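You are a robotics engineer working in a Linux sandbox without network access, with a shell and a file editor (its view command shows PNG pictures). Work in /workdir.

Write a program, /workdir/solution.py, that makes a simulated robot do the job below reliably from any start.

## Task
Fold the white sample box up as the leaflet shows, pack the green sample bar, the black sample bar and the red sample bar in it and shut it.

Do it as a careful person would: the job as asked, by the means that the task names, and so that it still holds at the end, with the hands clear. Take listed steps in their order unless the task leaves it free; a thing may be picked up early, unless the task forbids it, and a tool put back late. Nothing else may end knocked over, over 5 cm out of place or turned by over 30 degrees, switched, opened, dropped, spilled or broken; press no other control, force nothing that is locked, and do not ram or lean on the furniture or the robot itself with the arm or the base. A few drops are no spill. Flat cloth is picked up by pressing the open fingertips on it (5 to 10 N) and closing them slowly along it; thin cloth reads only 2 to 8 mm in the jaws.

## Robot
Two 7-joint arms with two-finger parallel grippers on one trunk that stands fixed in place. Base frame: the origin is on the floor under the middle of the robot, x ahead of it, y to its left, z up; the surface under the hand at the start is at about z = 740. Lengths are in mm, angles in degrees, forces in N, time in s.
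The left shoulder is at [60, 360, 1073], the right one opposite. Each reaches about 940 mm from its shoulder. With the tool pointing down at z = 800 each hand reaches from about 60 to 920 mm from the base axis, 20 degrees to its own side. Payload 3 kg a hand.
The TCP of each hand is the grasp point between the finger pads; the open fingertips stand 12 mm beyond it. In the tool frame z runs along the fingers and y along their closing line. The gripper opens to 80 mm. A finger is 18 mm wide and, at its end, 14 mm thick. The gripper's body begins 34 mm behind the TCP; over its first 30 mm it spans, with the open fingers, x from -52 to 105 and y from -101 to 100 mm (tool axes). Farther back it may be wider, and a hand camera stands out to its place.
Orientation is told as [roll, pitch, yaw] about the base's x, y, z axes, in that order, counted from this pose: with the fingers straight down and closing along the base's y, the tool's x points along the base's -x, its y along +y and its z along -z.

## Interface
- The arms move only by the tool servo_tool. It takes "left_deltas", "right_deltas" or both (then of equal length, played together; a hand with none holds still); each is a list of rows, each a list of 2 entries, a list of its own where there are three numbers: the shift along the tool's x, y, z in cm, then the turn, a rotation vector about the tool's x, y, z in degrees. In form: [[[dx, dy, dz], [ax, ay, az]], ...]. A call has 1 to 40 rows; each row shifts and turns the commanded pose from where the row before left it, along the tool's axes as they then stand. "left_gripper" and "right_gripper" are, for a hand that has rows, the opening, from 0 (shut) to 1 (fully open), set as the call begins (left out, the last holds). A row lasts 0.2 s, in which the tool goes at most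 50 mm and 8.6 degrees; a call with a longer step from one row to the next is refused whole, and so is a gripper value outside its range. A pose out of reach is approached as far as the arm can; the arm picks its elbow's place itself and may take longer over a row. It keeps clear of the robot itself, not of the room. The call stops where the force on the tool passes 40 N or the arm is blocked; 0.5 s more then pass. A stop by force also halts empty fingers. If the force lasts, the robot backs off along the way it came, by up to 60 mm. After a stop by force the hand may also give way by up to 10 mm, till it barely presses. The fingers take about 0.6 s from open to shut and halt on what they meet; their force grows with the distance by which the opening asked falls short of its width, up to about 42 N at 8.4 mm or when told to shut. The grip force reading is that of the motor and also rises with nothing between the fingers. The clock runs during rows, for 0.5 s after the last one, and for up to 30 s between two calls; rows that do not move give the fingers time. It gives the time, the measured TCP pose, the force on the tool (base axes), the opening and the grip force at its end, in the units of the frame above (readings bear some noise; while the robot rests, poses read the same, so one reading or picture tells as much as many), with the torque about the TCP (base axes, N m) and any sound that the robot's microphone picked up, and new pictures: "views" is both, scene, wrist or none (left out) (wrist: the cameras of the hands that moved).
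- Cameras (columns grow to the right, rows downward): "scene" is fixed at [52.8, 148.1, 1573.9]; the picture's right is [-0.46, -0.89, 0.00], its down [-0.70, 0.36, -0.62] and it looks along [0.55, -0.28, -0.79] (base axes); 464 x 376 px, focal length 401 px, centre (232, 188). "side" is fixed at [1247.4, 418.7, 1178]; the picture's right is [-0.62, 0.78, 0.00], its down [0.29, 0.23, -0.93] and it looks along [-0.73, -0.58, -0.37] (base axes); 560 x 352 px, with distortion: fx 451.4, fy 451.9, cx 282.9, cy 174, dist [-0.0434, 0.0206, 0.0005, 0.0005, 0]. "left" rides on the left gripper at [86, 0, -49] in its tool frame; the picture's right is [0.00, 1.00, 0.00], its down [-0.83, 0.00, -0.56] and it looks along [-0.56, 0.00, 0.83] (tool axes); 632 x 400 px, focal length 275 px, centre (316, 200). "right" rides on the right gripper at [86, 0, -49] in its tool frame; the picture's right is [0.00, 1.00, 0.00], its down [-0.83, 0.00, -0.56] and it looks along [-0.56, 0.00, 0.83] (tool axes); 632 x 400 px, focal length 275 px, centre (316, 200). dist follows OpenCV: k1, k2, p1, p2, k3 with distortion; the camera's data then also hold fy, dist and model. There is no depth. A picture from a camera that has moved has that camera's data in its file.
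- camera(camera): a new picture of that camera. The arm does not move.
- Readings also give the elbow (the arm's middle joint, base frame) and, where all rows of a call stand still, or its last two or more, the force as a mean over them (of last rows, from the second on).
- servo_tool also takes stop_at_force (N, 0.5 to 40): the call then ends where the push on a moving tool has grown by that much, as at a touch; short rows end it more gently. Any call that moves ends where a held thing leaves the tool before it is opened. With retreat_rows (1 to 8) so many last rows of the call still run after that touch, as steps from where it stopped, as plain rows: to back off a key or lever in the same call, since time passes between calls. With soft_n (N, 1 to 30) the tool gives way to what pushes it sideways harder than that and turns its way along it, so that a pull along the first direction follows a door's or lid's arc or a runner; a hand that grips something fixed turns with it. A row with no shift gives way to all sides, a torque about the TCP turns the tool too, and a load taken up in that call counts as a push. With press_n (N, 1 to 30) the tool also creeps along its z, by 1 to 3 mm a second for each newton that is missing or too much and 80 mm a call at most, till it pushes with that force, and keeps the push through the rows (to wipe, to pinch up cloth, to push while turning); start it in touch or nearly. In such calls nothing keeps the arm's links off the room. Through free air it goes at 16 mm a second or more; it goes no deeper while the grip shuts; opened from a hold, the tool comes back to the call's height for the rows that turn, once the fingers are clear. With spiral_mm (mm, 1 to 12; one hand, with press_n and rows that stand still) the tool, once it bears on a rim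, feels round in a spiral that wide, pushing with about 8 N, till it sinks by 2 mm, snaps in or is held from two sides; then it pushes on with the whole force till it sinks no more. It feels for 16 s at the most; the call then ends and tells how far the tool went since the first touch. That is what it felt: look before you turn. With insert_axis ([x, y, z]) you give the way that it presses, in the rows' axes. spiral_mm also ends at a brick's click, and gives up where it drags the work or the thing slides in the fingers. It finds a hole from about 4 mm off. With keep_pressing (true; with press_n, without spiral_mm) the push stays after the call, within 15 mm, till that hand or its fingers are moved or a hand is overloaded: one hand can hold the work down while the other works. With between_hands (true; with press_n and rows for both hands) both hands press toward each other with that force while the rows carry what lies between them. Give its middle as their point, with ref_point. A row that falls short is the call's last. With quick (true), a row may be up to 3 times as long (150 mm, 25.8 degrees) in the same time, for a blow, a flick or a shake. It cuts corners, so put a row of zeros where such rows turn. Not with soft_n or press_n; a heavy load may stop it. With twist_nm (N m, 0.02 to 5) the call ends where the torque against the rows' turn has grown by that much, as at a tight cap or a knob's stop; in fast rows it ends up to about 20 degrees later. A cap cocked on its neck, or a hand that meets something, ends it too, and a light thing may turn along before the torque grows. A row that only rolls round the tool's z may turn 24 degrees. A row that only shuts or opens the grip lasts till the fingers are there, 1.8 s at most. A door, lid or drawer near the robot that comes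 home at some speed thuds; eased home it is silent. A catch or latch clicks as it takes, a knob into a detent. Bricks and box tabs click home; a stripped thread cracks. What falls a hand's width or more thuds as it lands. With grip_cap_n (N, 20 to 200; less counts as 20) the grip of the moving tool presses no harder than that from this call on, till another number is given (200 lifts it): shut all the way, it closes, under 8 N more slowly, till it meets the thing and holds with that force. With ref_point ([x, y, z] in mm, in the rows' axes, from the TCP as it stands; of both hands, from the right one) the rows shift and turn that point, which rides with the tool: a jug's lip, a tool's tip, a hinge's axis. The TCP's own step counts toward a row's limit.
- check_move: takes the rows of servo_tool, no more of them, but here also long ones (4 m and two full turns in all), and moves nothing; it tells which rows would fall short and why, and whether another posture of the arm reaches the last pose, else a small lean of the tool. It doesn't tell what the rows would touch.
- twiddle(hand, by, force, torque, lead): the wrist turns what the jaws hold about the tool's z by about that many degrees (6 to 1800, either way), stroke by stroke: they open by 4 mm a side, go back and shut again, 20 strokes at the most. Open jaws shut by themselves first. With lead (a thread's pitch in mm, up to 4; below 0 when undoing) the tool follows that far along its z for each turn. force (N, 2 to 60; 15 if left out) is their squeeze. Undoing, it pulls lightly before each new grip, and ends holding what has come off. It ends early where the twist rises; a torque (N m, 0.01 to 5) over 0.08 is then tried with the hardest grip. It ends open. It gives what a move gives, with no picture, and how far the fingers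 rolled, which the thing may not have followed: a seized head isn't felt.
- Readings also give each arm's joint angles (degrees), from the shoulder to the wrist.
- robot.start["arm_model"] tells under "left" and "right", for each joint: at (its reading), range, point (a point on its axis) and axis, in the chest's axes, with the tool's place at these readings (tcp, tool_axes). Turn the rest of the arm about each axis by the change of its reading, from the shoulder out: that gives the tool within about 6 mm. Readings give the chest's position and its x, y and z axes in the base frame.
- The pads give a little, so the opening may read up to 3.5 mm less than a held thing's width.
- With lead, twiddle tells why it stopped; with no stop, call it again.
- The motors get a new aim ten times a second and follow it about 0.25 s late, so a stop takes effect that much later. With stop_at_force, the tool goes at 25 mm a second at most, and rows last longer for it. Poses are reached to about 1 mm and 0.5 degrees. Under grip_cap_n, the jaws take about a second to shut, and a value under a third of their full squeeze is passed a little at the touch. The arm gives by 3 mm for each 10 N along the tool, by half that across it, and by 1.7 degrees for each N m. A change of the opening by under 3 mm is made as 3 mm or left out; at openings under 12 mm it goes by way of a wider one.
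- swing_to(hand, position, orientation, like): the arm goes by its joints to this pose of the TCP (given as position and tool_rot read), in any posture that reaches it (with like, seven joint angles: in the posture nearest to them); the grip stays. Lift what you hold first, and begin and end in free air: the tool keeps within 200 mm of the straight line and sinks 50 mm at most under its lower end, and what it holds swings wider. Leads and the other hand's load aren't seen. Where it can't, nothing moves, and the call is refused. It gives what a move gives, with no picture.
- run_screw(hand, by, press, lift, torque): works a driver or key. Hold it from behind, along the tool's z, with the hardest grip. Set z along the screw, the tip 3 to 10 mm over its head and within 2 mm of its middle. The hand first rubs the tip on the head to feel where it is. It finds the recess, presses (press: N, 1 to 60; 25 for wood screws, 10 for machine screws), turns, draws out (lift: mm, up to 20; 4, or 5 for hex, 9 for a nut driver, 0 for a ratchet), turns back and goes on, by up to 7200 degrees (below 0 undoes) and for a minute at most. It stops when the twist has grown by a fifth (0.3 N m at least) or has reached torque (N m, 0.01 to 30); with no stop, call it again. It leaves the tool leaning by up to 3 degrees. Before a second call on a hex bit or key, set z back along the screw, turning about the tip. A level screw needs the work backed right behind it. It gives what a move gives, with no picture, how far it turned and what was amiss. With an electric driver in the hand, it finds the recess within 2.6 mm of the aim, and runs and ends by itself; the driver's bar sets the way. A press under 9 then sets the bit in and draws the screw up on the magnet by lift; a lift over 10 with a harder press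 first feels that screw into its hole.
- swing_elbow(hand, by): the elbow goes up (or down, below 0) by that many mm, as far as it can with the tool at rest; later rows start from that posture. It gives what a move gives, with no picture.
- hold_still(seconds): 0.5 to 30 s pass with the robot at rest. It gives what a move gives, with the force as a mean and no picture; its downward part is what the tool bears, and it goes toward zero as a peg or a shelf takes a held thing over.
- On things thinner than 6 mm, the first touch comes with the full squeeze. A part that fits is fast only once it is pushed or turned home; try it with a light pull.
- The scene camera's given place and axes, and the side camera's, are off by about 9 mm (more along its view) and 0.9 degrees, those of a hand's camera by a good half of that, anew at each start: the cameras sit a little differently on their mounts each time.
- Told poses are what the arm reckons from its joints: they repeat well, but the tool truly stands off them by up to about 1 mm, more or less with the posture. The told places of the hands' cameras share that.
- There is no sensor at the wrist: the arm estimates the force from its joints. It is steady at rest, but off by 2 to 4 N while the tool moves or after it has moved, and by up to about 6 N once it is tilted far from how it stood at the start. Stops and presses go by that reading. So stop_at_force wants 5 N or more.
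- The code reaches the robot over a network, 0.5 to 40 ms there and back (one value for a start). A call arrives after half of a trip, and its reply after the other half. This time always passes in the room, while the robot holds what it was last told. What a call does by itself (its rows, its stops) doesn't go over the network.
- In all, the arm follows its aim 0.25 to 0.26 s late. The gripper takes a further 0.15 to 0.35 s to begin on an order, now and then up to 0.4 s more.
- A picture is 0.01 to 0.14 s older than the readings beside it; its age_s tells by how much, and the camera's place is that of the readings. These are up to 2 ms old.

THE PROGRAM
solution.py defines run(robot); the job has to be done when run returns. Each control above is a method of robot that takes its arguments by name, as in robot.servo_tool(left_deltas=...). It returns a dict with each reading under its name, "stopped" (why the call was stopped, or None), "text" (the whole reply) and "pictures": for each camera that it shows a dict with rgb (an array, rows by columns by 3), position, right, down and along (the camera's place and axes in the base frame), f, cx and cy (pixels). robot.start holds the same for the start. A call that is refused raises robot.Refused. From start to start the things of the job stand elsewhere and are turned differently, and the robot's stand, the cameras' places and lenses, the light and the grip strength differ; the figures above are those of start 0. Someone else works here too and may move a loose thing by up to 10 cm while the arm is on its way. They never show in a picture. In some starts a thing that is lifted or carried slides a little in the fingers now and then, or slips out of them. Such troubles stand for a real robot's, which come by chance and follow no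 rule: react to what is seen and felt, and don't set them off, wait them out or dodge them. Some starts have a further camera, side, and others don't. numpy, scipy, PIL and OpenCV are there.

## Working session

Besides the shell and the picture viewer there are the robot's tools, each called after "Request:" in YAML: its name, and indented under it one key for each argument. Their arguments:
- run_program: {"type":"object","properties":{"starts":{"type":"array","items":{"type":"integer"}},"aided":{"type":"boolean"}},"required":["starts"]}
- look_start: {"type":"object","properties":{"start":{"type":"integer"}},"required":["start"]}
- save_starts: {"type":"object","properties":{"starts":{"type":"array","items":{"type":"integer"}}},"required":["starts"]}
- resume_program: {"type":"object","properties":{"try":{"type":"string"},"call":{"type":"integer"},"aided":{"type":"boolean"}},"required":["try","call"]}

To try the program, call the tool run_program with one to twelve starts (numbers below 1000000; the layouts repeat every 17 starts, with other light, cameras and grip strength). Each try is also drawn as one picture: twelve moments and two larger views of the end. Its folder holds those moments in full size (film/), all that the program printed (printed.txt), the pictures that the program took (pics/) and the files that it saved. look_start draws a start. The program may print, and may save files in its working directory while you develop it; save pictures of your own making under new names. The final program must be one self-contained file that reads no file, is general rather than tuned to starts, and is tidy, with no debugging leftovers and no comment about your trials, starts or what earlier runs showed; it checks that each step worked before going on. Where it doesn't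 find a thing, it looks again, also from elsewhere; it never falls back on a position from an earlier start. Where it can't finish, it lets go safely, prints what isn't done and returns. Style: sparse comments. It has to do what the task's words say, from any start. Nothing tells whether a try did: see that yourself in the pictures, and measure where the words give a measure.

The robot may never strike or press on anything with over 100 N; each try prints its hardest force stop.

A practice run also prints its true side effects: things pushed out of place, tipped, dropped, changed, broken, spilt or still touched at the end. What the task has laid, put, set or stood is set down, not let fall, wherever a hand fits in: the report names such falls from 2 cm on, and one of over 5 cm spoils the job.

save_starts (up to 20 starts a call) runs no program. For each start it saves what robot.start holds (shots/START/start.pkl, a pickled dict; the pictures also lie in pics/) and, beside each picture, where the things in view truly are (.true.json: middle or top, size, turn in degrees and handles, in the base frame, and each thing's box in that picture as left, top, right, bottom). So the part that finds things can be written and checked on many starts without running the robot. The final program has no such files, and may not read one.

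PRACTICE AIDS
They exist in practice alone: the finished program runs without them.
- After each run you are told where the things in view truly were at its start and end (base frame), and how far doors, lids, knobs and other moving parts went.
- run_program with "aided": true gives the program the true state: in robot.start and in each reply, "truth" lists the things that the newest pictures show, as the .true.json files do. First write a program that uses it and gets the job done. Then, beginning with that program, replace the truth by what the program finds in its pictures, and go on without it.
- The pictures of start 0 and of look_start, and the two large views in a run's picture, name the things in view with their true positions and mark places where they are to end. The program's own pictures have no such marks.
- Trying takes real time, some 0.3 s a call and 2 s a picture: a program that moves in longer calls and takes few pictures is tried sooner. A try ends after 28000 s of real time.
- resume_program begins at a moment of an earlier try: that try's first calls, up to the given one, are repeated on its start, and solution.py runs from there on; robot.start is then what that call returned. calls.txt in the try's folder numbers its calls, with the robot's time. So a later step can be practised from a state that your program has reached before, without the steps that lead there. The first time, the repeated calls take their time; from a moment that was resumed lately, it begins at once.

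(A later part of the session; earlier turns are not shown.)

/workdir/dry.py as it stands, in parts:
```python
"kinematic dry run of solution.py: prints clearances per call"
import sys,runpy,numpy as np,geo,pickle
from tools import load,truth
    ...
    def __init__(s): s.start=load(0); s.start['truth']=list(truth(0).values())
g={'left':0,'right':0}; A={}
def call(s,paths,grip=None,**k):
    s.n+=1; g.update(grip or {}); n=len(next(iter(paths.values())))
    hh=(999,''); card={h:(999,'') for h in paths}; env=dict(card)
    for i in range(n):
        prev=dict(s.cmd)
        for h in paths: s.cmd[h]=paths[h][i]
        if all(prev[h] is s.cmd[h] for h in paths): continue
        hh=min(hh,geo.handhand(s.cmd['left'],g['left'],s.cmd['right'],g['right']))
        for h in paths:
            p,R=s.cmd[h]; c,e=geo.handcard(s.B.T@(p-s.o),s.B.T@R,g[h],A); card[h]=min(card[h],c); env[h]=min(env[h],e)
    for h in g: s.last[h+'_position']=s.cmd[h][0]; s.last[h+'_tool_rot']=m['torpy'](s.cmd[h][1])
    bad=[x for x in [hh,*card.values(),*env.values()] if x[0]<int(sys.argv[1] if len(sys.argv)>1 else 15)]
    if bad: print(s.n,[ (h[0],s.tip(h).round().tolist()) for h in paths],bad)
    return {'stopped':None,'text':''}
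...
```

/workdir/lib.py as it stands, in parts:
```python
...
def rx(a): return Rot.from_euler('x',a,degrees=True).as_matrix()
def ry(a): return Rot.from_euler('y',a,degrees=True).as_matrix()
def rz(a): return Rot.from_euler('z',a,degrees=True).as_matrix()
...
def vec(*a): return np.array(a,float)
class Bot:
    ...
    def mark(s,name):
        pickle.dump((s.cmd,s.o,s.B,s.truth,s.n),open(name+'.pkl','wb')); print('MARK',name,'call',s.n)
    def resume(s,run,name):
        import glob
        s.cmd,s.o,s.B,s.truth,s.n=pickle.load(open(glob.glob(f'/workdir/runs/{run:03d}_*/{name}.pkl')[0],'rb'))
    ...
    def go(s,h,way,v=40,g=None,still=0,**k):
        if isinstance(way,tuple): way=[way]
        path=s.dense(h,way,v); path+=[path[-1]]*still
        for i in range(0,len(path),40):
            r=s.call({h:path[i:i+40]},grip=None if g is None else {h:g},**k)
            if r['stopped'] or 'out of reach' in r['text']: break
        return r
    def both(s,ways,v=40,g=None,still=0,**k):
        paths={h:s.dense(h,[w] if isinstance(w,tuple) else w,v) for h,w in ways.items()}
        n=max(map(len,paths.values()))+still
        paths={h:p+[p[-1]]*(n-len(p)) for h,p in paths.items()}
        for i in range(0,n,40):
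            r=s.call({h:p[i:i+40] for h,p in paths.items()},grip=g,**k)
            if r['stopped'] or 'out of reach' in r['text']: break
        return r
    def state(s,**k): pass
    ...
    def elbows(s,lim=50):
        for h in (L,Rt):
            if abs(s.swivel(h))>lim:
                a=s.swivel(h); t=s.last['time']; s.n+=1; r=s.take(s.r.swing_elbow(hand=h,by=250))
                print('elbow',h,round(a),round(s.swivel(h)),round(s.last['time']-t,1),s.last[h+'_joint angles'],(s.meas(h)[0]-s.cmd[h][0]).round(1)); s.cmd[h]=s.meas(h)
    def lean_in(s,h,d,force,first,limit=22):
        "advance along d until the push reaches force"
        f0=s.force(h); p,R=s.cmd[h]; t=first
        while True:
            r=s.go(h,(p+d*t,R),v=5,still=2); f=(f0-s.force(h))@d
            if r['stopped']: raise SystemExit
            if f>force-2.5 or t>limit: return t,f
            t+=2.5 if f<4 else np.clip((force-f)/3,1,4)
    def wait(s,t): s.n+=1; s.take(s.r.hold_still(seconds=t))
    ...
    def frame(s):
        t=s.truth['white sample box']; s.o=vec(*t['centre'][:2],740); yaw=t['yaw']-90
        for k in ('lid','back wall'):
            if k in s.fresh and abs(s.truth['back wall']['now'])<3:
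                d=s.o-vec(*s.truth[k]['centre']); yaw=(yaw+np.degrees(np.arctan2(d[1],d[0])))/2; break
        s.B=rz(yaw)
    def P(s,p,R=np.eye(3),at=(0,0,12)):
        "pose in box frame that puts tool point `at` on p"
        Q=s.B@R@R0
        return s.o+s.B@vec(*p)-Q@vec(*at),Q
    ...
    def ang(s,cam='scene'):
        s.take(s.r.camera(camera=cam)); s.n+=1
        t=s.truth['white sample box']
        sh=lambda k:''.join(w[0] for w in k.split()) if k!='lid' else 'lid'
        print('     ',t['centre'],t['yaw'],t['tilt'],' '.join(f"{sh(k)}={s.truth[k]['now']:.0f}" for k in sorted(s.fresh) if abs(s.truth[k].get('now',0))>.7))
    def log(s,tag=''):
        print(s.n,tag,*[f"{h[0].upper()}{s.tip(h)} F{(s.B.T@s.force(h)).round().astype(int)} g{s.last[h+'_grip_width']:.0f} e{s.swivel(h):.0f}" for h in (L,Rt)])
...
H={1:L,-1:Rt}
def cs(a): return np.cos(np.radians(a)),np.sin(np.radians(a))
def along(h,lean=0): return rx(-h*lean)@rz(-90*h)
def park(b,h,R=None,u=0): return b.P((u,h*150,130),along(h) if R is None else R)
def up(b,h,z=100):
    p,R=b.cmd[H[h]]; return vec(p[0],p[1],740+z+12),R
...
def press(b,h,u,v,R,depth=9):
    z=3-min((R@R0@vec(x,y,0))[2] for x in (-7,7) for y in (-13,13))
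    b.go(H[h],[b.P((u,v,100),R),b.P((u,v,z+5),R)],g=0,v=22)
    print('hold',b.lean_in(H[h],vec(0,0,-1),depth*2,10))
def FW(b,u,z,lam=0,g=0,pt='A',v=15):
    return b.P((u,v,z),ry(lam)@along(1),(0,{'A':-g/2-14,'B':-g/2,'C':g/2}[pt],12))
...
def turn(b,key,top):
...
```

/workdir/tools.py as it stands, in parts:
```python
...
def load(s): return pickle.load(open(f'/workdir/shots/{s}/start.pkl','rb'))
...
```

View /workdir/start0/pics/000_scene.png

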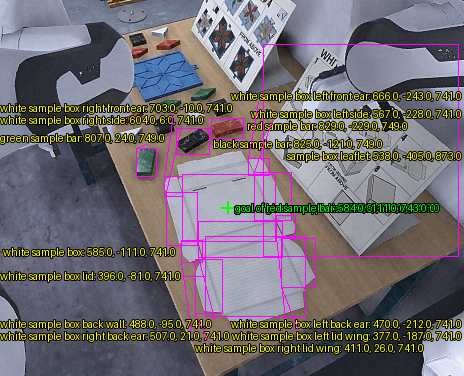

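```bash
cd /workdir; cat runs/021_start0/printed.txt; python3 -c "
from PIL import Image
print(Image.open('runs/021_start0/film/11_389s.png').size)"; ls runs/021_start0/pics | tail -5
```

```text
164  L[-119.5  150.4  128.9] F[-1  1  0] g29 e6 R[-120.1 -148.8  130.4] F[-1 -1  0] g0 e81
elbow right 81 63 1.0 [105.0, 10.9, -77.2, 148.5, 20.5, 30.8, -79.6] [-2.   0.8  0.2]
hold (np.float64(14.633333333333335), np.float64(21.7))
175 push 14.2 12.4 L[-310.4   14.9    0.3] F[-13   1   4] g0 e35 R[-170.8  -41.6    6.1] F[-6 -3 21] g0 e126
176 up L[-281.1   14.4   27.8] F[-5  2  5] g0 e35 R[-166.9  -42.2    6.1] F[ 4 -3 19] g0 e126
      [583.0, -32.0, 742.0] 89.0 0 iw=95 lbe=78 ls=89 lf=73 rbe=78 rs=89 wt=84
178 over L[-242.    15.1    7.6] F[-3  1  2] g0 e-43 R[-167.   -42.     6.1] F[ 4 -2 19] g0 e126
      [583.0, -32.0, 742.0] 89.0 0 iw=95 lbe=78 ls=89 lf=166 rbe=78 rs=89 wt=84
elbow right 50 50 0.8 [102.9, 8.8, -75.8, 149.0, 17.6, 29.7, -78.4] [0.2 0.  0.3]
      [582.0, -33.0, 742.0] 89.0 0 lbe=78 ls=89 lf=98 rbe=78 rfe=90 rs=89
MARK i call 184
hold (np.float64(13.633333333333333), np.float64(21.3))
191 push 9.6 14.9 L[-206.9  143.4   -1.2] F[-2 16  3] g0 e-52 R[-167.7  -42.6    5.9] F[-8 -4 21] g0 e120
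192 up L[-206.6  108.9   25.8] F[-1  1 -1] g0 e-52 R[-166.   -44.7    5.9] F[-4 -7 21] g0 e121
      [582.0, -32.0, 742.0] 90.0 0 iw=95 lbe=78 ls=89 lf=98 rbe=78 rlw=6 rs=89 wt=84
194 over L[-207.3   69.9    5.9] F[0 1 0] g0 e27 R[-166.   -44.6    5.9] F[-4 -7 20] g0 e121
      [582.0, -32.0, 742.0] 90.0 0 iw=95 lbe=78 ls=89 lf=98 rbe=78 rlw=6 rs=89 wt=84
elbow right 51 52 0.9 [102.1, 9.1, -75.2, 148.8, 17.6, 30.3, -76.9] [-0.3  0.9 -0.4]
      [582.0, -32.0, 742.0] 90.0 0 lbe=78 ls=89 lf=98 rbe=78 rfe=90 rlw=6 rs=89
hold (np.float64(12.366666666666667), np.float64(21.3))
209 push 13.4 12.6 L[-168.9   42.9    6. ] F[-8  8 22] g0 e49 R[-205.  -138.9    0.2] F[ -2 -14   4] g0 e96
210 up L[-166.6   44.8    6.1] F[-3 10 21] g0 e49 R[-204.3 -110.1   27.4] F[-1 -6  2] g0 e89
      [584.0, -32.0, 742.0] 89.0 0 iw=95 lbe=78 llw=77 ls=89 lf=98 rbe=78 rfe=90 rlw=6 rs=89
212 over L[-166.7   44.3    6.1] F[-3  9 20] g0 e49 R[-205.1  -71.6    8.5] F[-2 -4  2] g0 e-13
      [583.0, -33.0, 742.0] 88.0 0 iw=95 lbe=78 llw=165 ls=89 lf=98 rbe=78 rfe=90 rlw=6 rs=89
      [582.0, -33.0, 742.0] 89.0 0 lbe=78 llw=97 ls=89 lf=98 rbe=78 rfe=90 rlw=6 rs=89
MARK j call 217
(640, 400)
256_side.png
258_side.json
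258_side.png
263_side.json
263_side.png
```

View /workdir/runs/021_start0/film/11_389s.png

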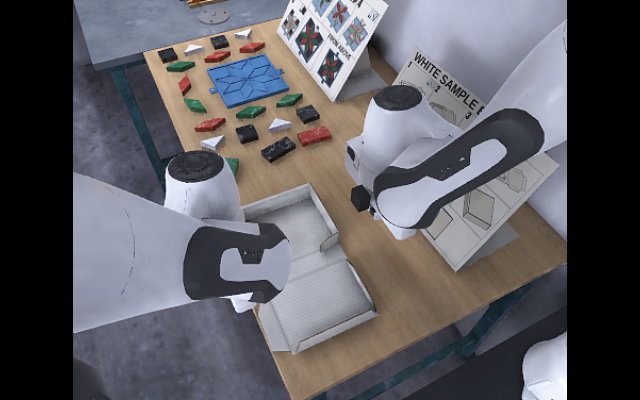

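```bash
cd /workdir; cat runs/020_start0/solution.py | tail -25; cat >> lib.py <<'EOF'
def pinch(b,h,v=0,lean=0,z=12):
    R=along(h,lean)
    b.go(H[h],[b.P((73.3,v,100),R),b.P((73.3,v,60),R)],g=34,v=25)
    r=b.go(H[h],b.P((73.3,v,z),R),stop_at_force=12)
    if r['stopped']: raise SystemExit
    b.go(H[h],b.P((73.3,v,z),R),g=0,still=5); b.log('pinch')
    return lambda dz=0:b.P((73.3,v,z+dz),R)
def shift(b,h,pose,goal,yaw):
    b.o=vec(*goal,740); b.B=rz(yaw); b.go(H[h],pose(),v=10,still=1)
def unpinch(b,h,pose):
    b.go(H[h],pose(),g=34,still=3); b.go(H[h],pose(90),g=34,v=25)
def lidpt(a,c,r=143.5,n=0):
    "point r along the lid and n outside it, for back wall angle a and lid hinge angle c"
    return (-76.5-43.5*cs(a)[0]-r*cs(a+c)[0]-n*cs(a+c)[1],1.5+43.5*cs(a)[1]+r*cs(a+c)[1]-n*cs(a+c)[0])
EOF
cat > e.py <<'EOF'
def run(robot):
    b=Bot(robot); b.resume(21,'j'); b.state(rs=88,ls=88,rfe=90,lfe=90,rbe=80,lbe=80,fw=90,wt=80,iw=100,lf=97,llw=97)
    b.log()
    b.go(L,park(b,1,u=-200))
    pose=pinch(b,-1); shift(b,-1,pose,(582,-10),0); unpinch(b,-1,pose); b.ang('side'); b.frame()
    b.go(Rt,park(b,-1,u=-120)); b.elbows()
    turn(b,1,155); b.state(rlw=92); b.mark('k')
    pose=pinch(b,-1,-10)
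    F=lambda u,z,lam=0:FW(b,u,z,lam,0,'C',10)
    E=lambda u,z,lam=0:b.P((u,10,z),ry(lam)@along(1),(0,14,12))
    b.go(L,[E(-290,100),E(-285,10),E(-283,0)],g=0,v=22)
    b.go(L,E(-268,0),v=5,still=2); b.log('near'); b.ang('side')
    print(b.lean_in(L,b.B@vec(1,0,0),9,4)); b.log('push'); b.ang('side')
    def way(t):
        a=np.interp(t,(0,20,90),(0,8,75)); u,z=lidpt(a,t-a)
        return E(u+np.interp(t,(0,30,90),(3.5,3,0)),z-np.interp(t,(0,30,90),(1.5,6,14)),-np.interp(t,(0,5,25,60,90),(0,0,15,15,0)))
    for t0,t1 in ((1,12),(14,30),(33,60),(63,90)):
        r=b.go(L,[way(t) for t in np.arange(t0,t1+1,1 if t0==1 else 2 if t0==14 else 3)],stop_at_force=20); b.log(f'lift {t1}'); b.ang('side')
        if r['stopped']: raise SystemExit
    b.mark('l')
EOF
cat lib.py e.py > solution.py; python3 dry.py 12
```

```text
def turn(b,key,top):
    w=1 if key=='flap' else key; W=H[w]; h=-w
    u,v,yaw,roll,lean=(-170,-42,47,13,21) if key=='flap' else (-167,-43,38,-12,19)
    RH=rz(-h*yaw)@ry(-roll)@along(h,lean); ln=FL[key][3]
    edge,path,over=turn_path(b,*FL[key],top)
    b.both({W:edge(0,ln+10,90),H[h]:b.P((u,-h*(v-20),100),RH)},g={L:0,Rt:0})
    press(b,h,u,-h*v,RH,11)
    b.go(W,[edge(0,ln+7,10),edge(0,ln+6)])
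    b.go(W,edge(0),v=5,still=1); b.log('push')
    b.go(W,path[:17]); b.log('up'); b.ang('side')
    b.go(W,path[17:],still=5); b.log('over'); b.ang('side'); b.wait(4)
    p,R=over(90)
    b.go(W,[over(t) for t in range(top-15,89,-15)]+[(p+vec(0,0,80),R)])
    b.both({H[k]:[up(b,k),park(b,k,u=-120)] for k in H}); b.ang('side'); b.frame()
def run(robot):
    b=Bot(robot); b.resume(19,'g'); b.state(rs=88,ls=88,rfe=90,lfe=90,rbe=80,lbe=80,fw=90,wt=80,iw=100)
    F=lambda *a,**k:FW(b,*a,**k)
    b.go(L,F(73.5,18,0,0,'C')); b.go(L,F(73.5,18,0,0,'C'),g=5,still=4)
    b.o=vec(580,-27,740); b.B=np.eye(3)
    b.go(L,F(73.5,18,0,0,'C'),v=15); b.go(L,F(73.5,18,0,0,'C'),g=30,still=3); b.go(L,F(73.5,110,0,0,'C'))
    b.both({H[k]:park(b,k,u=-120) for k in H}); b.ang('side'); b.frame()
    b.mark('h')
    turn(b,'flap',165); b.state(lf=95); b.mark('i')
    turn(b,1,165); b.state(rlw=95)
    turn(b,-1,165); b.mark('j')
220 [('r', [73.0, 0.0, 12.0])] [(10, 'body-wt')]
221 [('r', [73.0, 0.0, 12.0])] [(10, 'body-wt')]
222 [('r', [73.0, 0.0, 12.0])] [(10, 'body-wt')]
223 [('r', [73.0, 0.0, 12.0])] [(10, 'body-wt')]
hold (12, 0)
-- k
241 [('r', [73.0, -10.0, 12.0])] [(10, 'body-wt')]
242 [('r', [73.0, -10.0, 12.0])] [(10, 'body-wt')]
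243 [('l', [-297.0, 10.0, 0.0])] [(9, 'body-lf')]
244 [('l', [-282.0, 10.0, 0.0])] [(9, 'body-lf')]
246 [('l', [-277.0, 10.0, 0.0])] [(9, 'body-lf')]
(12, 0)
248 [('l', [-271.0, 10.0, 30.0])] [(11, 'body-lf')]
-- l
```

Request:
resume_program:
  try: "021_start0"
  call: 217
  aided: true

```text
start 0: the program ran to its end; ended at 468 s after 46 calls; force stops 0; side effects: carton front is still touched; carton inner is still touched; carton lid is still touched; picture: runs/022_start0/film.png
truly, at the start (base frame, mm): white sample box middle [585.0, -111.0, 741.0], turned 81.0 degrees; green sample bar middle [807.0, 24.0, 749.0], turned -118.0 degrees; white sample box inside top [584.0, -111.0, 743.0], turned 81.0 degrees; black sample bar middle [825.0, -121.0, 749.0], turned -166.0 degrees; red sample bar middle [829.0, -229.0, 749.0], turned -4.0 degrees; sample box leaflet middle [538.0, -405.0, 873.0], turned -177.0 degrees; white sample box left back ear middle [470.0, -212.0, 741.0], turned to 0.0 degrees (shut 90.0, open 0.0); white sample box left side middle [567.0, -228.0, 741.0], turned to 0.0 degrees (shut 90.0, open 0.0); white sample box left lid wing middle [377.0, -187.0, 741.0], turned to 0.0 degrees (shut 90.0, open 0.0); white sample box right side middle [604.0, 6.0, 741.0], turned to 0.0 degrees (shut 90.0, open 0.0); white sample box right back ear middle [507.0, 21.0, 741.0], turned to 0.0 degrees (shut 90.0, open 0.0); white sample box right front ear middle [703.0, -10.0, 741.0], turned to -0.0 degrees (shut 90.0, open 0.0); white sample box left front ear middle [666.0, -243.0, 741.0], turned to -0.0 degrees (shut 90.0, open 0.0); white sample box back wall middle [488.0, -95.0, 741.0], turned to -0.0 degrees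 (shut 90.0, open 0.0); white sample box lid middle [396.0, -81.0, 741.0], turned to 0.0 degrees (shut 90.0, open 0.0); white sample box right lid wing middle [411.0, 26.0, 741.0], turned to 0.0 degrees (shut 90.0, open 0.0)
truly, at the end (base frame, mm): white sample box middle [580.0, -9.0, 744.0], turned 91.0 degrees; green sample bar middle [807.0, 24.0, 749.0], turned -118.0 degrees; white sample box inside top [578.0, -9.0, 745.0], turned 91.0 degrees; black sample bar middle [825.0, -121.0, 749.0], turned -166.0 degrees; red sample bar middle [829.0, -229.0, 749.0], turned -4.0 degrees; white sample box inner wall middle [650.0, -8.0, 764.0], turned to 97.0 degrees (shut 90.0, open 0.0); white sample box front wall middle [657.0, -8.0, 763.0], turned to 90.5 degrees (shut 90.0, open 0.0); white sample box wall top middle [654.0, -8.0, 785.0], turned to 83.6 degrees (shut 90.0, open 0.0); white sample box lid flap middle [422.0, -11.0, 893.0], turned to 98.0 degrees (shut 90.0, open 0.0); white sample box left front ear middle [655.0, -78.0, 764.0], turned to 90.0 degrees (shut 90.0, open 0.0); white sample box lid middle [434.0, -11.0, 823.0], turned to 50.7 degrees (shut 90.0, open 0.0); white sample box left side middle [582.0, -106.0, 765.0], turned to 88.8 degrees (shut 90.0, open 0.0); white sample box right lid wing middle [446.0, 80.0, 832.0], turned to 94.5 degrees (shut 90.0, open 0.0); white sample box right side middle [579.0, 88.0, 765.0], turned to 88.9 degrees (shut 90.0, open 0.0); white sample box left lid wing middle [449.0, -101.0, 832.0], turned to 96.7 degrees (shut 90.0, open 0.0); white sample box back wall middle [482.0, -10.0, 752.0], turned to 14.5 degrees (shut 90.0, open 0.0)
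truly, parts that move: white sample box left back ear turns from 90 (shut) to 0 (open) degrees: 0 at the start, 0 to 77.6 on the way, 77.5 at the end; white sample box left side turns from 90 (shut) to 0 (open) degrees: 0 at the start, 0 to 88.9 on the way, 88.8 at the end; white sample box left lid wing turns from 90 (shut) to 0 (open) degrees: 0 at the start, 0 to 165.1 on the way, 96.7 at the end; white sample box right side turns from 90 (shut) to 0 (open) degrees: 0 at the start, 0 to 88.9 on the way, 88.9 at the end; white sample box right back ear turns from 90 (shut) to 0 (open) degrees: 0 at the start, 0 to 78.2 on the way, 78.2 at the end; white sample box right front ear turns from 90 (shut) to 0 (open) degrees: -0 at the start, -0 to -0 on the way, -0 at the end; white sample box left front ear turns from 90 (shut) to 0 (open) degrees: -0 at the start, -0 to 90 on the way, 90 at the end; white sample box back wall turns from 90 (shut) to 0 (open) degrees: -0 at the start, -0.1 to 14.6 on the way, 14.5 at the end
217  L[-124.4  149.3  129. ] F[0 1 0] g0 e9 R[-117.7 -151.7  129.8] F[-2  0 -1] g0 e-1
221 pinch L[-201.7  150.4  128.1] F[0 1 1] g0 e-5 R[72.8 -0.3 12.3] F[ 0  0 -1] g9 e-19
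      [581.0, -11.0, 742.0] 90.0 0 fw=89 iw=96 lbe=78 ls=89 lf=98 rbe=78 rlw=6 rs=89 wt=83
hold (np.float64(14.0), np.float64(19.9))
236 push 14.9 12.7 L[-207.6  137.1   -2.3] F[-1 14  2] g0 e20 R[-167.   -45.     5.6] F[-6 -6 19] g0 e-34
237 up L[-206.9  109.9   26.4] F[0 6 3] g0 e23 R[-166.8  -45.2    5.6] F[-6 -6 19] g0 e-34
      [582.0, -11.0, 742.0] 90.0 0 iw=96 lbe=78 llw=97 ls=89 lf=98 rbe=78 rlw=83 rs=89 wt=83
239 over L[-207.    73.8   10.5] F[1 5 2] g0 e88 R[-167.1  -45.3    5.6] F[-7 -7 20] g0 e-34
      [581.0, -9.0, 742.0] 91.0 0 iw=96 lbe=78 llw=97 ls=89 lf=98 rbe=78 rlw=161 rs=89 wt=83
elbow left 54 54 0.9 [-36.1, 10.4, 62.8, 145.5, -18.4, 31.1, -47.9] [-2.6  0.3 -0.8]
      [581.0, -9.0, 742.0] 91.0 0 lbe=78 llw=97 ls=89 lf=98 rbe=78 rlw=94 rs=89 wt=83
MARK k call 245
248 pinch L[-120.1  150.5  129.1] F[-1  2  0] g0 e54 R[ 72.1 -10.7  11.8] F[-2 -1 -1] g9 e-19
250 near L[-281.     8.8    0.4] F[1 0 0] g0 e115 R[ 72.4 -10.9  11.8] F[-2 -1 -2] g9 e-19
      [580.0, -9.0, 742.0] 91.0 0 fw=90 iw=97 lbe=78 llw=97 ls=89 lf=104 rbe=78 rlw=94 rs=89 wt=84
(np.float64(7.54465605191607), np.float64(6.669237624947353))
254 push L[-275.9    8.6    0.3] F[-6  2  1] g0 e115 R[ 74.2 -11.5  12.8] F[ 3 -2 -1] g9 e-19
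      [582.0, -9.0, 742.0] 91.0 0 fw=90 iw=97 lbe=78 llw=97 ls=89 lf=110 rbe=78 rlw=94 rs=89 wt=84
256 lift 12 L[-272.1    8.1   30.4] F[-5  0  0] g0 e98 R[ 74.1 -11.5  12.4] F[ 5  0 -1] g9 e-19
      [582.0, -9.0, 742.0] 91.0 0 bw=5 fw=90 iw=97 lbe=78 llw=97 ls=89 lid=6 lf=101 rlw=94 rs=89 wt=83
258 lift 30 L[-253.8    8.2   78. ] F[-5  2  2] g0 e64 R[ 74.3 -11.5  12.4] F[ 4 -1 -1] g9 e-19
      [582.0, -10.0, 742.0] 91.0 0 bw=13 fw=90 iw=97 lbe=78 llw=97 ls=89 lid=18 lf=99 rlw=94 rs=89 wt=83
260 lift 60 L[-189.7    9.1  143.7] F[-1  0  0] g0 e32 R[ 72.4 -10.8  12.1] F[-1 -1 -1] g9 e-19
      [580.0, -9.0, 744.0] 91.0 1 bw=15 fw=90 iw=97 lbe=78 llw=97 ls=89 lid=51 lf=98 rlw=94 rs=89 wt=84
   ! 262 left hand out of reach, approached as far as the arm can: row 1 (row 1: the arm would meet the other arm; short by 10.0 mm and 1.0 degrees)
262 lift 90 L[-189.8    9.1  143.6] F[-1  0  0] g0 e32 R[ 72.6 -10.9  12. ] F[-1 -1 -1] g9 e-19
      [580.0, -9.0, 744.0] 91.0 1 bw=14 fw=90 iw=97 lbe=78 llw=97 ls=89 lid=51 lf=98 rlw=94 rs=89 wt=84
MARK l call 263
```

```bash
cd /workdir
cat > arm.py <<'EOF'
import numpy as np
from scipy.spatial.transform import Rotation as Rot
from scipy.optimize import least_squares
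from tools import load
M=load(0)['arm_model']
def fk(h,q):
    m=M[h]; R=np.eye(3); t=np.zeros(3); P=[]
    for p,ax,at,a in zip(m['point'],m['axis'],m['at'],q):
        p=np.array(p,float); P.append(R@p+t)
        Q=Rot.from_rotvec(np.array(ax)/np.linalg.norm(ax)*(a-at),degrees=True).as_matrix()
        t=t+R@(p-Q@p); R=R@Q
    return R@np.array(m['tcp'])+t+[0,0,1073],R@np.array(m['tool_axes']).T,np.array(P)+[0,0,1073]
def ik(h,p,R,q0=None,w=.02):
    lo,hi=np.array(M[h]['range']).T
    q0=np.array(M[h]['at'],float) if q0 is None else np.array(q0,float)
    def f(q):
        a,B,_=fk(h,q); return np.r_[a-p,Rot.from_matrix(B.T@R).as_rotvec()*200,q[2]*w]
    s=least_squares(f,np.clip(q0,lo+1.1,hi-1.1),bounds=(lo+1,hi-1)); return s.x,np.linalg.norm(s.fun[:6])
EOF
tail -4 runs/022_start0/calls.txt | cut -c1-300; ls runs/022_start0 runs/022_start0/pics | tail -20; python3 -c "
from arm import *
np.set_printoptions(precision=0,suppress=True)
for h in M:
    print(h); print(np.array(M[h]['point'])); print(np.array(M[h]['axis']).round(2).tolist()); print(M[h]['at'],M[h]['tcp'])
"
```

```text
260 466.7 s servo_tool
261 466.7 s camera
262 467.5 s servo_tool
263 467.5 s camera
273_side.json
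273_side.png
287_side.json
287_side.png
289_side.json
289_side.png
295_side.json
295_side.png
301_side.json
301_side.png
305_side.json
305_side.png
308_side.json
308_side.png
310_side.json
310_side.png
312_side.json
312_side.png
314_side.json
314_side.png
left
[[ 60. 360.   0.]
 [ 60. 360.   0.]
 [112. 344. 311.]
 [189. 316. 297.]
 [543. 186. 189.]
 [543. 186. 189.]
 [626. 155.  82.]]
[[0.0, 0.0, -1.0], [0.29, 0.96, 0.0], [-0.17, 0.05, -0.98], [0.34, 0.94, -0.01], [-0.83, 0.31, 0.47], [0.35, 0.94, -0.0], [0.0, 0.0, 1.0]]
[16.95, 9.96, 3.12, 108.1, -0.6, 61.96, 20.43] [625.6, 155.2, -17.8]
right
[[  60. -360.    0.]
 [  60. -360.    0.]
 [ -59. -366.  293.]
 [  16. -355.  324.]
 [ 383. -313.  188.]
 [ 383. -313.  188.]
 [ 470. -303.   81.]]
[[0.0, 0.0, 1.0], [-0.05, 1.0, 0.0], [-0.38, -0.02, 0.93], [-0.13, 0.99, -0.03], [0.84, 0.09, -0.54], [-0.11, 0.99, -0.0], [-0.0, -0.0, -1.0]]
[2.84, -22.18, 4.82, 144.48, 2.11, 57.71, 6.09] [469.9, -303.3, -19.2]
```

View /workdir/runs/022_start0/film.png

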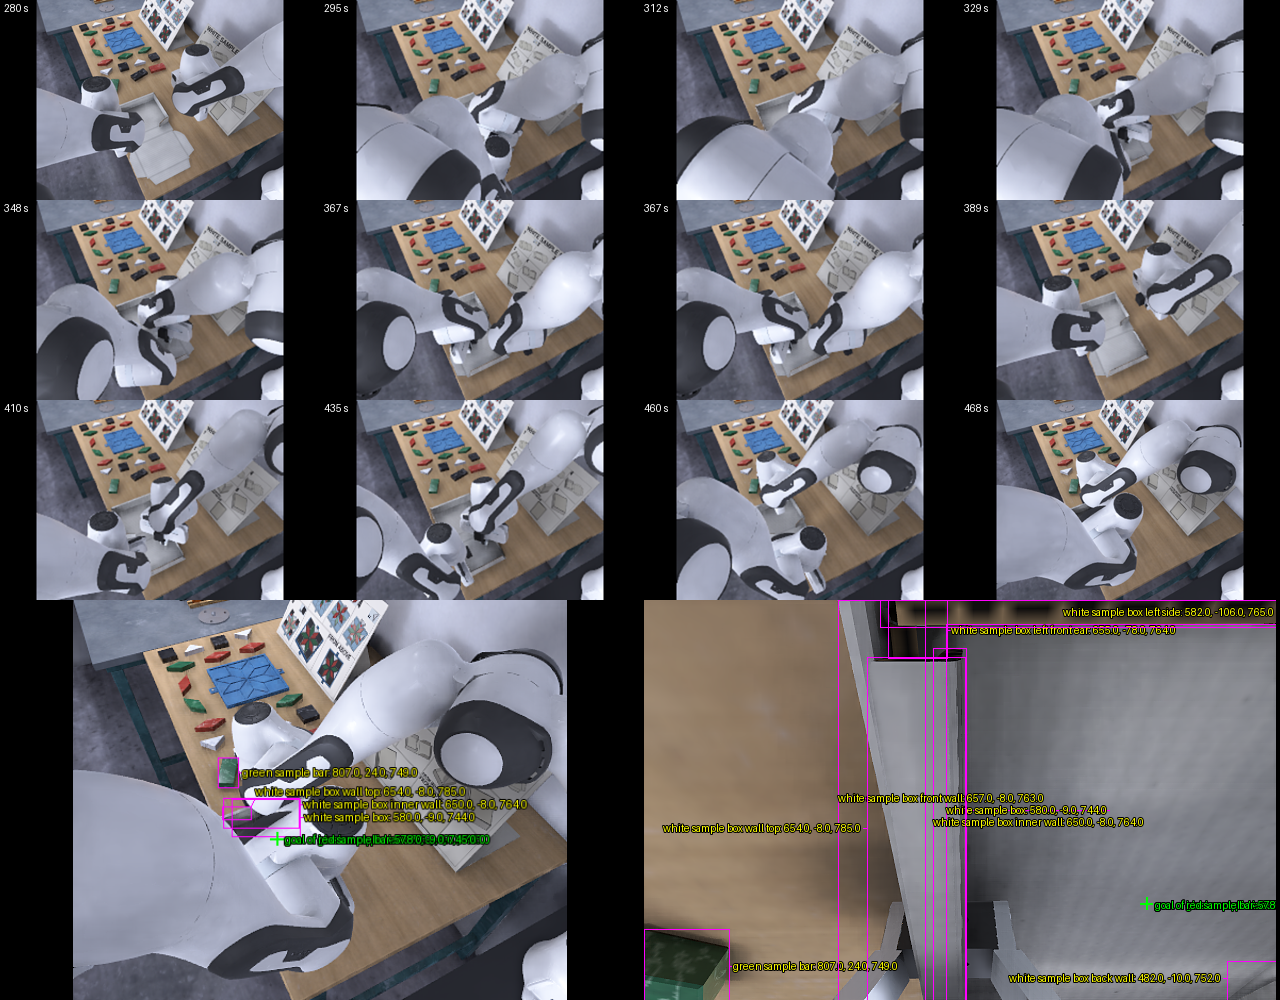

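```bash
cd /workdir; cat >> arm.py <<'EOF'
def segd(a,b,c,d):
    t=np.linspace(0,1,25)[:,None]; A=a+(b-a)*t; B=c+(d-c)*t
    return np.linalg.norm(A[:,None]-B[None],axis=2).min()
def links(h,q):
    p,R,P=fk(h,q)
    return {'upper':(P[1],P[3]),'fore':(P[3],P[4]),'wrist':(P[4],P[6]),'l7':(P[6]+R[:,2]*-30,p-R[:,2]*110)}
def armarm(ql,qr):
    A,B=links('left',ql),links('right',qr)
    return sorted((round(segd(*A[i],*B[j])),i,j) for i in A for j in B)[:3]
EOF
python3 - <<'EOF'
from arm import *
from lib import *
import pickle
cmd,o,B,tr,n=pickle.load(open('runs/022_start0/l.pkl','rb'))
ql,e=ik('left',*cmd['left']); qr,e2=ik('right',*cmd['right'])
print(ql,e,qr,e2); print(fk('left',ql)[2],fk('right',qr)[2]); print(armarm(ql,qr))
EOF
```

```text
[ 47.9   5.3   0.  144.5 -29.6  22.9 -14.1] 3.8018257751032587e-13 [ 29.9  49.    0.   92.1  -0.   38.9 -61. ] 4.118106208310708e-13
[[  60.   360.  1073. ]
 [  60.   360.  1073. ]
 [  79.8  338.2 1387.6]
 [ 134.8  277.2 1380. ]
 [ 312.1   81.2 1089.4]
 [ 312.1   81.2 1089.4]
 [ 362.4   -3.3  991.9]] [[  60.  -360.  1073. ]
 [  60.  -360.  1073. ]
 [ 266.7 -241.  1280.3]
 [ 313.6 -214.  1218. ]
 [ 578.2  -61.7  970.9]
 [ 578.2  -61.7  970.9]
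 [ 654.4  -17.8  864. ]]
[(175, 'l7', 'fore'), (179, 'wrist', 'fore'), (225, 'wrist', 'wrist')]
```

```bash
cd /workdir; python3 - <<'EOF'
s=open('arm.py').read()
s=s.replace("""    return {'upper':(P[1],P[3]),'fore':(P[3],P[4]),'wrist':(P[4],P[6]),'l7':(P[6]+R[:,2]*-30,p-R[:,2]*110)}""",
"""    return {'upper':(P[1],P[3]),'fore':(P[3],P[4]),'wrist':(P[4],p-R[:,2]*207),'l7':(p-R[:,2]*250,p-R[:,2]*110)}""")
open('arm.py','w').write(s)
s=open('dry.py').read()
s=s.replace("import sys,runpy,numpy as np,geo,pickle","import sys,runpy,numpy as np,geo,pickle,arm")
s=s.replace("g={'left':0,'right':0}; A={}","g={'left':0,'right':0}; A={}; Q={'left':[40,30,0,110,0,40,-50],'right':[40,30,0,110,0,40,-50]}")
s=s.replace("    for i in range(n):\n","    aa=(999,); miss=0\n    for i in range(n):\n")
s=s.replace("        hh=min(hh,","""        if i%3==0 or i==n-1:
            for h in Q: Q[h],e=arm.ik(h,*s.cmd[h],Q[h]); miss=max(miss,e)
            aa=min(aa,[x for x in arm.armarm(Q['left'],Q['right'])][0])
        hh=min(hh,""")
s=s.replace("    if bad:","    if aa[0]<190: bad.append(aa)\n    if miss>.5: bad.append(('REACH',round(miss),[Q[h].round().tolist() for h in paths]))\n    if bad:")
open('dry.py','w').write(s)
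EOF
cat >> lib.py <<'EOF'
def lid_pose(b,a,c,r,lam,v=45,lean=0,n=1.5):
    u,z=lidpt(a,c,r,n); return b.P((u,v,z),rx(-lean)@ry(lam)@along(1),(0,14,12))
EOF
cat > e.py <<'EOF'
def run(robot):
    b=Bot(robot); b.resume(22,'k'); b.state(rs=88,ls=88,rfe=90,lfe=90,rbe=80,lbe=80,fw=90,wt=80,iw=100,lf=97,llw=97,rlw=94)
    b.elbows()
    pose=pinch(b,-1,-45,15,16)
    V=45
    E=lambda u,z,lam=0:b.P((u,V,z),ry(lam)@along(1),(0,14,12))
    b.go(L,[E(-290,100),E(-285,10),E(-283,0)],g=0,v=22)
    b.go(L,E(-266,0),v=5,still=2); b.log('near')
    print(b.lean_in(L,b.B@vec(1,0,0),8,4)); b.log('push'); b.ang('side')
    def way(t):
        a=np.interp(t,(0,20,60),(0,8,22)); u,z=lidpt(a,t-a)
        return E(u+3,z-np.interp(t,(0,30),(1.5,5)),-np.interp(t,(0,5,25,60),(0,0,15,45)))
    r=b.go(L,[way(t) for t in [*range(1,12),*range(12,61,3)]],stop_at_force=20); b.log('lift'); b.state(bw=22,lid=38); b.ang('side')
    b.go(L,[lid_pose(b,0,66,r,-48) for r in (135,125,118)],v=8); b.log('hook'); b.state(bw=0,lid=66); b.ang('side')
    for a0,a1 in ((3,39),(42,75)):
        r=b.go(L,[lid_pose(b,a,np.interp(a,(0,40,75),(66,48,40)),np.interp(a,(0,40),(118,125)),np.interp(a,(0,75),(-48,-10)),lean=np.interp(a,(0,40),(0,12))) for a in range(a0,a1+1,3)]); b.log(f'sweep {a1}'); b.state(bw=a1,lid=44); b.ang('side')
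    b.mark('l')
    b.wait(3)
    b.go(L,[lid_pose(b,a,c,125,lam,lean=12) for a,c,lam in ((65,35,-20),(55,30,-30),(42,24,-45),(35,20,-45))],v=15); b.state(bw=40,lid=22); b.ang('side')
    b.mark('m')
EOF
cat lib.py e.py > solution.py; time python3 dry.py 12
```

```text
247 [('r', [73.0, -45.0, 16.0])] [(7, 'body-wt')]
248 [('r', [73.0, -45.0, 16.0])] [(7, 'body-wt')]
249 [('l', [-297.0, 45.0, 0.0])] [(9, 'body-lf')]
250 [('l', [-280.0, 45.0, 0.0])] [(9, 'body-lf')]
251 [('l', [-275.0, 45.0, 0.0])] [(9, 'body-lf')]
(12, 0)
253 [('l', [-195.0, 45.0, 127.0])] [(11, 'body-lf')]
255 [('l', [-179.0, 45.0, 98.0])] [(10, 'body-lf')]
259 [('l', [-50.0, 44.0, 155.0])] [(11, 'body-lf'), (187, 'l7', 'fore')]
-- l
-- m
real	0m2.462s
user	0m2.430s
sys	0m0.116s
```

Request:
resume_program:
  try: "022_start0"
  call: 245
  aided: true

```text
start 0: the program ran to its end; ended at 480 s after 21 calls; force stops 0; side effects: carton front is still touched; carton inner is still touched; carton lid is still touched; carton flap is still touched; picture: runs/023_start0/film.png
truly, at the start (base frame, mm): white sample box middle [585.0, -111.0, 741.0], turned 81.0 degrees; green sample bar middle [807.0, 24.0, 749.0], turned -118.0 degrees; white sample box inside top [584.0, -111.0, 743.0], turned 81.0 degrees; black sample bar middle [825.0, -121.0, 749.0], turned -166.0 degrees; red sample bar middle [829.0, -229.0, 749.0], turned -4.0 degrees; sample box leaflet middle [538.0, -405.0, 873.0], turned -177.0 degrees; white sample box left back ear middle [470.0, -212.0, 741.0], turned to 0.0 degrees (shut 90.0, open 0.0); white sample box left side middle [567.0, -228.0, 741.0], turned to 0.0 degrees (shut 90.0, open 0.0); white sample box left lid wing middle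 [377.0, -187.0, 741.0], turned to 0.0 degrees (shut 90.0, open 0.0); white sample box right side middle [604.0, 6.0, 741.0], turned to 0.0 degrees (shut 90.0, open 0.0); white sample box right back ear middle [507.0, 21.0, 741.0], turned to 0.0 degrees (shut 90.0, open 0.0); white sample box right front ear middle [703.0, -10.0, 741.0], turned to -0.0 degrees (shut 90.0, open 0.0); white sample box left front ear middle [666.0, -243.0, 741.0], turned to -0.0 degrees (shut 90.0, open 0.0); white sample box back wall middle [488.0, -95.0, 741.0], turned to -0.0 degrees (shut 90.0, open 0.0); white sample box lid middle [396.0, -81.0, 741.0], turned to 0.0 degrees (shut 90.0, open 0.0); white sample box right lid wing middle [411.0, 26.0, 741.0], turned to 0.0 degrees (shut 90.0, open 0.0)
truly, at the end (base frame, mm): white sample box middle [583.0, -10.0, 742.0], turned 91.0 degrees; green sample bar middle [807.0, 24.0, 749.0], turned -118.0 degrees; white sample box inside top [581.0, -10.0, 744.0], turned 91.0 degrees; black sample bar middle [825.0, -121.0, 749.0], turned -166.0 degrees; red sample bar middle [829.0, -229.0, 749.0], turned -4.0 degrees; white sample box left front ear middle [657.0, -79.0, 765.0], turned to 89.6 degrees (shut 90.0, open 0.0); white sample box inner wall middle [653.0, -9.0, 766.0], turned to 97.2 degrees (shut 90.0, open 0.0); white sample box front wall middle [659.0, -9.0, 765.0], turned to 89.6 degrees (shut 90.0, open 0.0); white sample box lid flap middle [387.0, -13.0, 856.0], turned to 111.5 degrees (shut 90.0, open 0.0); white sample box wall top middle [656.0, -9.0, 786.0], turned to 83.4 degrees (shut 90.0, open 0.0); white sample box left side middle [584.0, -107.0, 764.0], turned to 88.8 degrees (shut 90.0, open 0.0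); white sample box right lid wing middle [426.0, 79.0, 809.0], turned to 94.4 degrees (shut 90.0, open 0.0); white sample box lid middle [417.0, -12.0, 796.0], turned to 49.8 degrees (shut 90.0, open 0.0); white sample box left back ear middle [505.0, -84.0, 763.0], turned to 78.0 degrees (shut 90.0, open 0.0); white sample box left lid wing middle [429.0, -102.0, 809.0], turned to 96.7 degrees (shut 90.0, open 0.0); white sample box right side middle [581.0, 87.0, 764.0], turned to 88.9 degrees (shut 90.0, open 0.0)
truly, parts that move: white sample box left back ear turns from 90 (shut) to 0 (open) degrees: 0 at the start, 0 to 96.9 on the way, 78 at the end; white sample box left side turns from 90 (shut) to 0 (open) degrees: 0 at the start, 0 to 88.9 on the way, 88.8 at the end; white sample box left lid wing turns from 90 (shut) to 0 (open) degrees: 0 at the start, 0 to 96.8 on the way, 96.7 at the end; white sample box right side turns from 90 (shut) to 0 (open) degrees: 0 at the start, 0 to 88.9 on the way, 88.9 at the end; white sample box right back ear turns from 90 (shut) to 0 (open) degrees: 0 at the start, 0 to 98.8 on the way, 78.7 at the end; white sample box right front ear turns from 90 (shut) to 0 (open) degrees: -0 at the start, -0 to -0 on the way, -0 at the end; white sample box left front ear turns from 90 (shut) to 0 (open) degrees: -0 at the start, -0 to 89.6 on the way, 89.6 at the end; white sample box back wall turns from 90 (shut) to 0 (open) degrees: -0 at the start, -0.1 to 19.4 on the way, 19.4 at the end
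elbow left 54 54 0.8 [-36.1, 10.4, 62.8, 145.5, -18.4, 31.1, -47.9] [-0.1  0.  -0.2]
249 pinch L[-120.2  150.5  129.1] F[0 1 0] g0 e54 R[ 72.9 -45.6  15.5] F[-1 -2 -1] g9 e-27
251 near L[-278.9   43.7    0.4] F[-1  2  1] g0 e104 R[ 72.9 -45.6  15.7] F[0 0 0] g9 e-27
(9.0, np.float64(7.465811947987897))
254 push L[-273.7   44.     0.2] F[-8  4  2] g0 e106 R[ 75.8 -47.3  16.9] F[ 5 -3 -1] g9 e-27
      [584.0, -10.0, 742.0] 91.0 1 fw=90 iw=98 lbe=78 llw=97 ls=89 lf=110 rlw=94 rs=89 wt=83
256 lift L[-194.9   43.8  127.5] F[-1  0  0] g0 e34 R[ 72.7 -45.8  15.6] F[ 0 -1 -1] g9 e-27
      [581.0, -9.0, 743.0] 91.0 1 bw=17 fw=90 iw=98 lbe=78 llw=97 ls=89 lid=44 lf=98 rlw=94 rs=89 wt=83
258 hook L[-178.4   44.5   98.3] F[-1 -1  2] g0 e54 R[ 72.8 -45.9  15.5] F[ 0 -1 -2] g9 e-27
      [581.0, -8.0, 742.0] 91.0 0 bw=15 fw=90 iw=98 lbe=78 llw=97 ls=89 lid=48 lf=98 rbe=78 rlw=94 wt=83
260 sweep 39 L[-128.8   43.5  146.8] F[-1  0 -2] g0 e40 R[ 72.7 -46.   15.7] F[ 0  0 -1] g9 e-27
      [580.0, -9.0, 745.0] 91.0 2 bw=19 fw=91 iw=97 lbe=78 llw=97 ls=89 lid=69 lf=98 rbe=78 rlw=94 wt=84
   ! 262 left hand out of reach, approached as far as the arm can: row 12 (row 12: the arm would meet the other arm; short by 5.0 mm and 1.0 degrees)
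262 sweep 75 L[-54.1  44.3 156.2] F[-2  1  3] g0 e66 R[ 72.8 -45.9  15.5] F[0 0 0] g9 e-27
      [581.0, -8.0, 742.0] 90.0 0 fw=90 iw=97 lbe=97 llw=97 ls=89 lid=89 lf=94 rbe=99 rlw=94 rs=89 wt=84
MARK l call 263
      [583.0, -10.0, 742.0] 91.0 1 fw=90 iw=97 lbe=78 llw=97 ls=89 lid=50 lf=112 rbe=79 rlw=94 rs=89 wt=83
MARK m call 266
```

```bash
cd /workdir
cat >> lib.py <<'EOF'
def tuck(b,s,top=158):
    W=H[s]
    def C(e,z=24,back=0):
        c,n=cs(e); return b.P((-74-36*c-1.5*n-back,s*(96.5-36*n+1.5*c-8),z),along(s),(0,14*s,12))
    b.go(W,[C(80,90,8),C(80,24,8)],g=0,v=20)
    r=b.go(W,[C(e) for e in range(80,top+1,6)],still=2); b.log('tuck'); b.ang('side'); b.wait(4)
    b.go(W,[C(e) for e in range(top-12,85,-12)]+[C(85,24,4),C(85,100,4)])
EOF
cat > e.py <<'EOF'
def run(robot):
    b=Bot(robot); b.resume(22,'k'); b.state(rs=88,ls=88,rfe=90,lfe=90,rbe=80,lbe=80,fw=90,wt=80,iw=100,lf=97,llw=97,rlw=94)
    for s in (1,-1):
        h=-s; RH=rz(-h*38)@ry(12)@along(h,19)
        b.go(H[h],b.P((-167,h*63,100),RH),g=0); press(b,h,-167,h*43,RH,7)
        tuck(b,s)
        b.both({H[k]:[up(b,k),park(b,k,u=-120)] for k in H}); b.ang('side'); b.frame()
    b.elbows(); b.mark('k2')
    pose=pinch(b,-1,-55,20,18)
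    V=55
    E=lambda u,z,lam=0:b.P((u,V,z),ry(lam)@along(1),(0,14,12))
    b.go(L,[E(-290,100),E(-285,10),E(-283,0)],g=0,v=22)
    b.go(L,E(-266,0),v=5,still=2); b.log('near')
    print(b.lean_in(L,b.B@vec(1,0,0),8,4)); b.log('push')
    def way(t):
        a=np.interp(t,(0,20,60),(0,8,25)); u,z=lidpt(a,t-a)
        return E(u+3,z-np.interp(t,(0,30),(1.5,5)),-np.interp(t,(0,5,25,60),(0,0,15,45)))
    r=b.go(L,[way(t) for t in [*range(1,12),*range(12,61,3)]],stop_at_force=20); b.log('lift'); b.state(bw=22,lid=38); b.ang('side')
    b.go(L,[lid_pose(b,22,40,r,-48,V) for r in (135,125,118)],v=8); b.log('hook'); b.state(bw=22,lid=40); b.ang('side')
    for a0,a1 in ((25,49),(52,76)):
        r=b.go(L,[lid_pose(b,a,np.interp(a,(22,76),(40,35)),np.interp(a,(22,50),(118,122)),np.interp(a,(22,76),(-48,-15)),V,lean=np.interp(a,(22,50),(0,15))) for a in range(a0,a1+1,3)]); b.log(f'sweep {a1}'); b.state(bw=a1,lid=38); b.ang('side')
    b.mark('l')
EOF
cat lib.py e.py > solution.py; sed -i 's/aa\[0\]<190/aa[0]<205/' dry.py; time python3 dry.py 10
```

```text
hold (12, 0)
249 [('l', [-104.0, 53.0, 24.0])] [(-13, 'l7-nub'), (116, 'l7', 'l7')]
250 [('l', [-55.0, 74.0, 24.0])] [(-15, 'block-body'), (118, 'l7', 'l7')]
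253 [('l', [-97.0, 53.0, 100.0])] [(-14, 'block-body'), (117, 'l7', 'l7')]
254 [('l', [-120.0, 150.0, 130.0]), ('r', [-120.0, -150.0, 130.0])] [(-14, 'block-nub'), (121, 'l7', 'l7')]
hold (12, 0)
259 [('r', [-104.0, -53.0, 24.0])] [(-1, 'body-block'), (116, 'l7', 'l7')]
260 [('r', [-55.0, -74.0, 24.0])] [(-11, 'body-block'), (118, 'l7', 'l7')]
263 [('r', [-97.0, -53.0, 100.0])] [(-11, 'body-block'), (117, 'l7', 'l7')]
264 [('l', [-120.0, 150.0, 130.0]), ('r', [-120.0, -150.0, 130.0])] [(-1, 'l7-block'), (121, 'l7', 'l7')]
-- k2
267 [('r', [73.0, -55.0, 18.0])] [(6, 'body-wt')]
268 [('r', [73.0, -55.0, 18.0])] [(6, 'body-wt')]
269 [('l', [-297.0, 55.0, 0.0])] [(9, 'body-lf')]
270 [('l', [-280.0, 55.0, 0.0])] [(9, 'body-lf')]
271 [('l', [-275.0, 55.0, 0.0])] [(9, 'body-lf')]
(12, 0)
278 [('l', [-58.0, 54.0, 155.0])] [(3, 'body-lf')]
-- l
real	0m4.603s
user	0m4.479s
sys	0m0.144s
```

```bash
cd /workdir; python3 - <<'EOF'
s=open('e.py').read()
a=s.index("    for s in (1,-1):"); c=s.index("    V=55")
s=s[:a]+"""    b.elbows()
    pose=pinch(b,1,55,20,18); tuck(b,-1); unpinch(b,1,pose)
    b.both({H[k]:[up(b,k),park(b,k,u=-120)] for k in H}); b.elbows(); b.ang('side'); b.frame()
    pose=pinch(b,-1,-55,20,18); tuck(b,1); b.ang('side'); b.mark('k2')
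"""+s[c:]
open('e.py','w').write(s)
EOF
cat lib.py e.py > solution.py; time python3 dry.py 10
```

```text
247 [('l', [73.0, 55.0, 18.0])] [(6, 'body-wt')]
248 [('l', [73.0, 55.0, 18.0])] [(6, 'body-wt')]
249 [('r', [-104.0, -53.0, 24.0])] [(197, 'fore', 'l7')]
250 [('r', [-55.0, -74.0, 24.0])] [(187, 'fore', 'l7')]
253 [('r', [-97.0, -53.0, 100.0])] [(187, 'fore', 'l7')]
254 [('l', [73.0, 55.0, 18.0])] [(6, 'body-wt'), (193, 'fore', 'l7')]
255 [('l', [73.0, 55.0, 108.0])] [(195, 'fore', 'l7')]
256 [('l', [-120.0, 150.0, 130.0]), ('r', [-120.0, -150.0, 130.0])] [(201, 'fore', 'l7')]
259 [('r', [73.0, -55.0, 18.0])] [(6, 'body-wt')]
260 [('r', [73.0, -55.0, 18.0])] [(6, 'body-wt')]
261 [('l', [-104.0, 53.0, 24.0])] [(193, 'l7', 'fore')]
262 [('l', [-55.0, 74.0, 24.0])] [(183, 'l7', 'fore')]
265 [('l', [-97.0, 53.0, 100.0])] [(183, 'l7', 'fore')]
-- k2
267 [('l', [-297.0, 55.0, 0.0])] [(9, 'body-lf'), (198, 'l7', 'fore')]
268 [('l', [-280.0, 55.0, 0.0])] [(9, 'body-lf')]
269 [('l', [-275.0, 55.0, 0.0])] [(9, 'body-lf')]
(12, 0)
276 [('l', [-58.0, 54.0, 155.0])] [(3, 'body-lf')]
-- l
real	0m4.034s
user	0m4.163s
sys	0m0.047s
```

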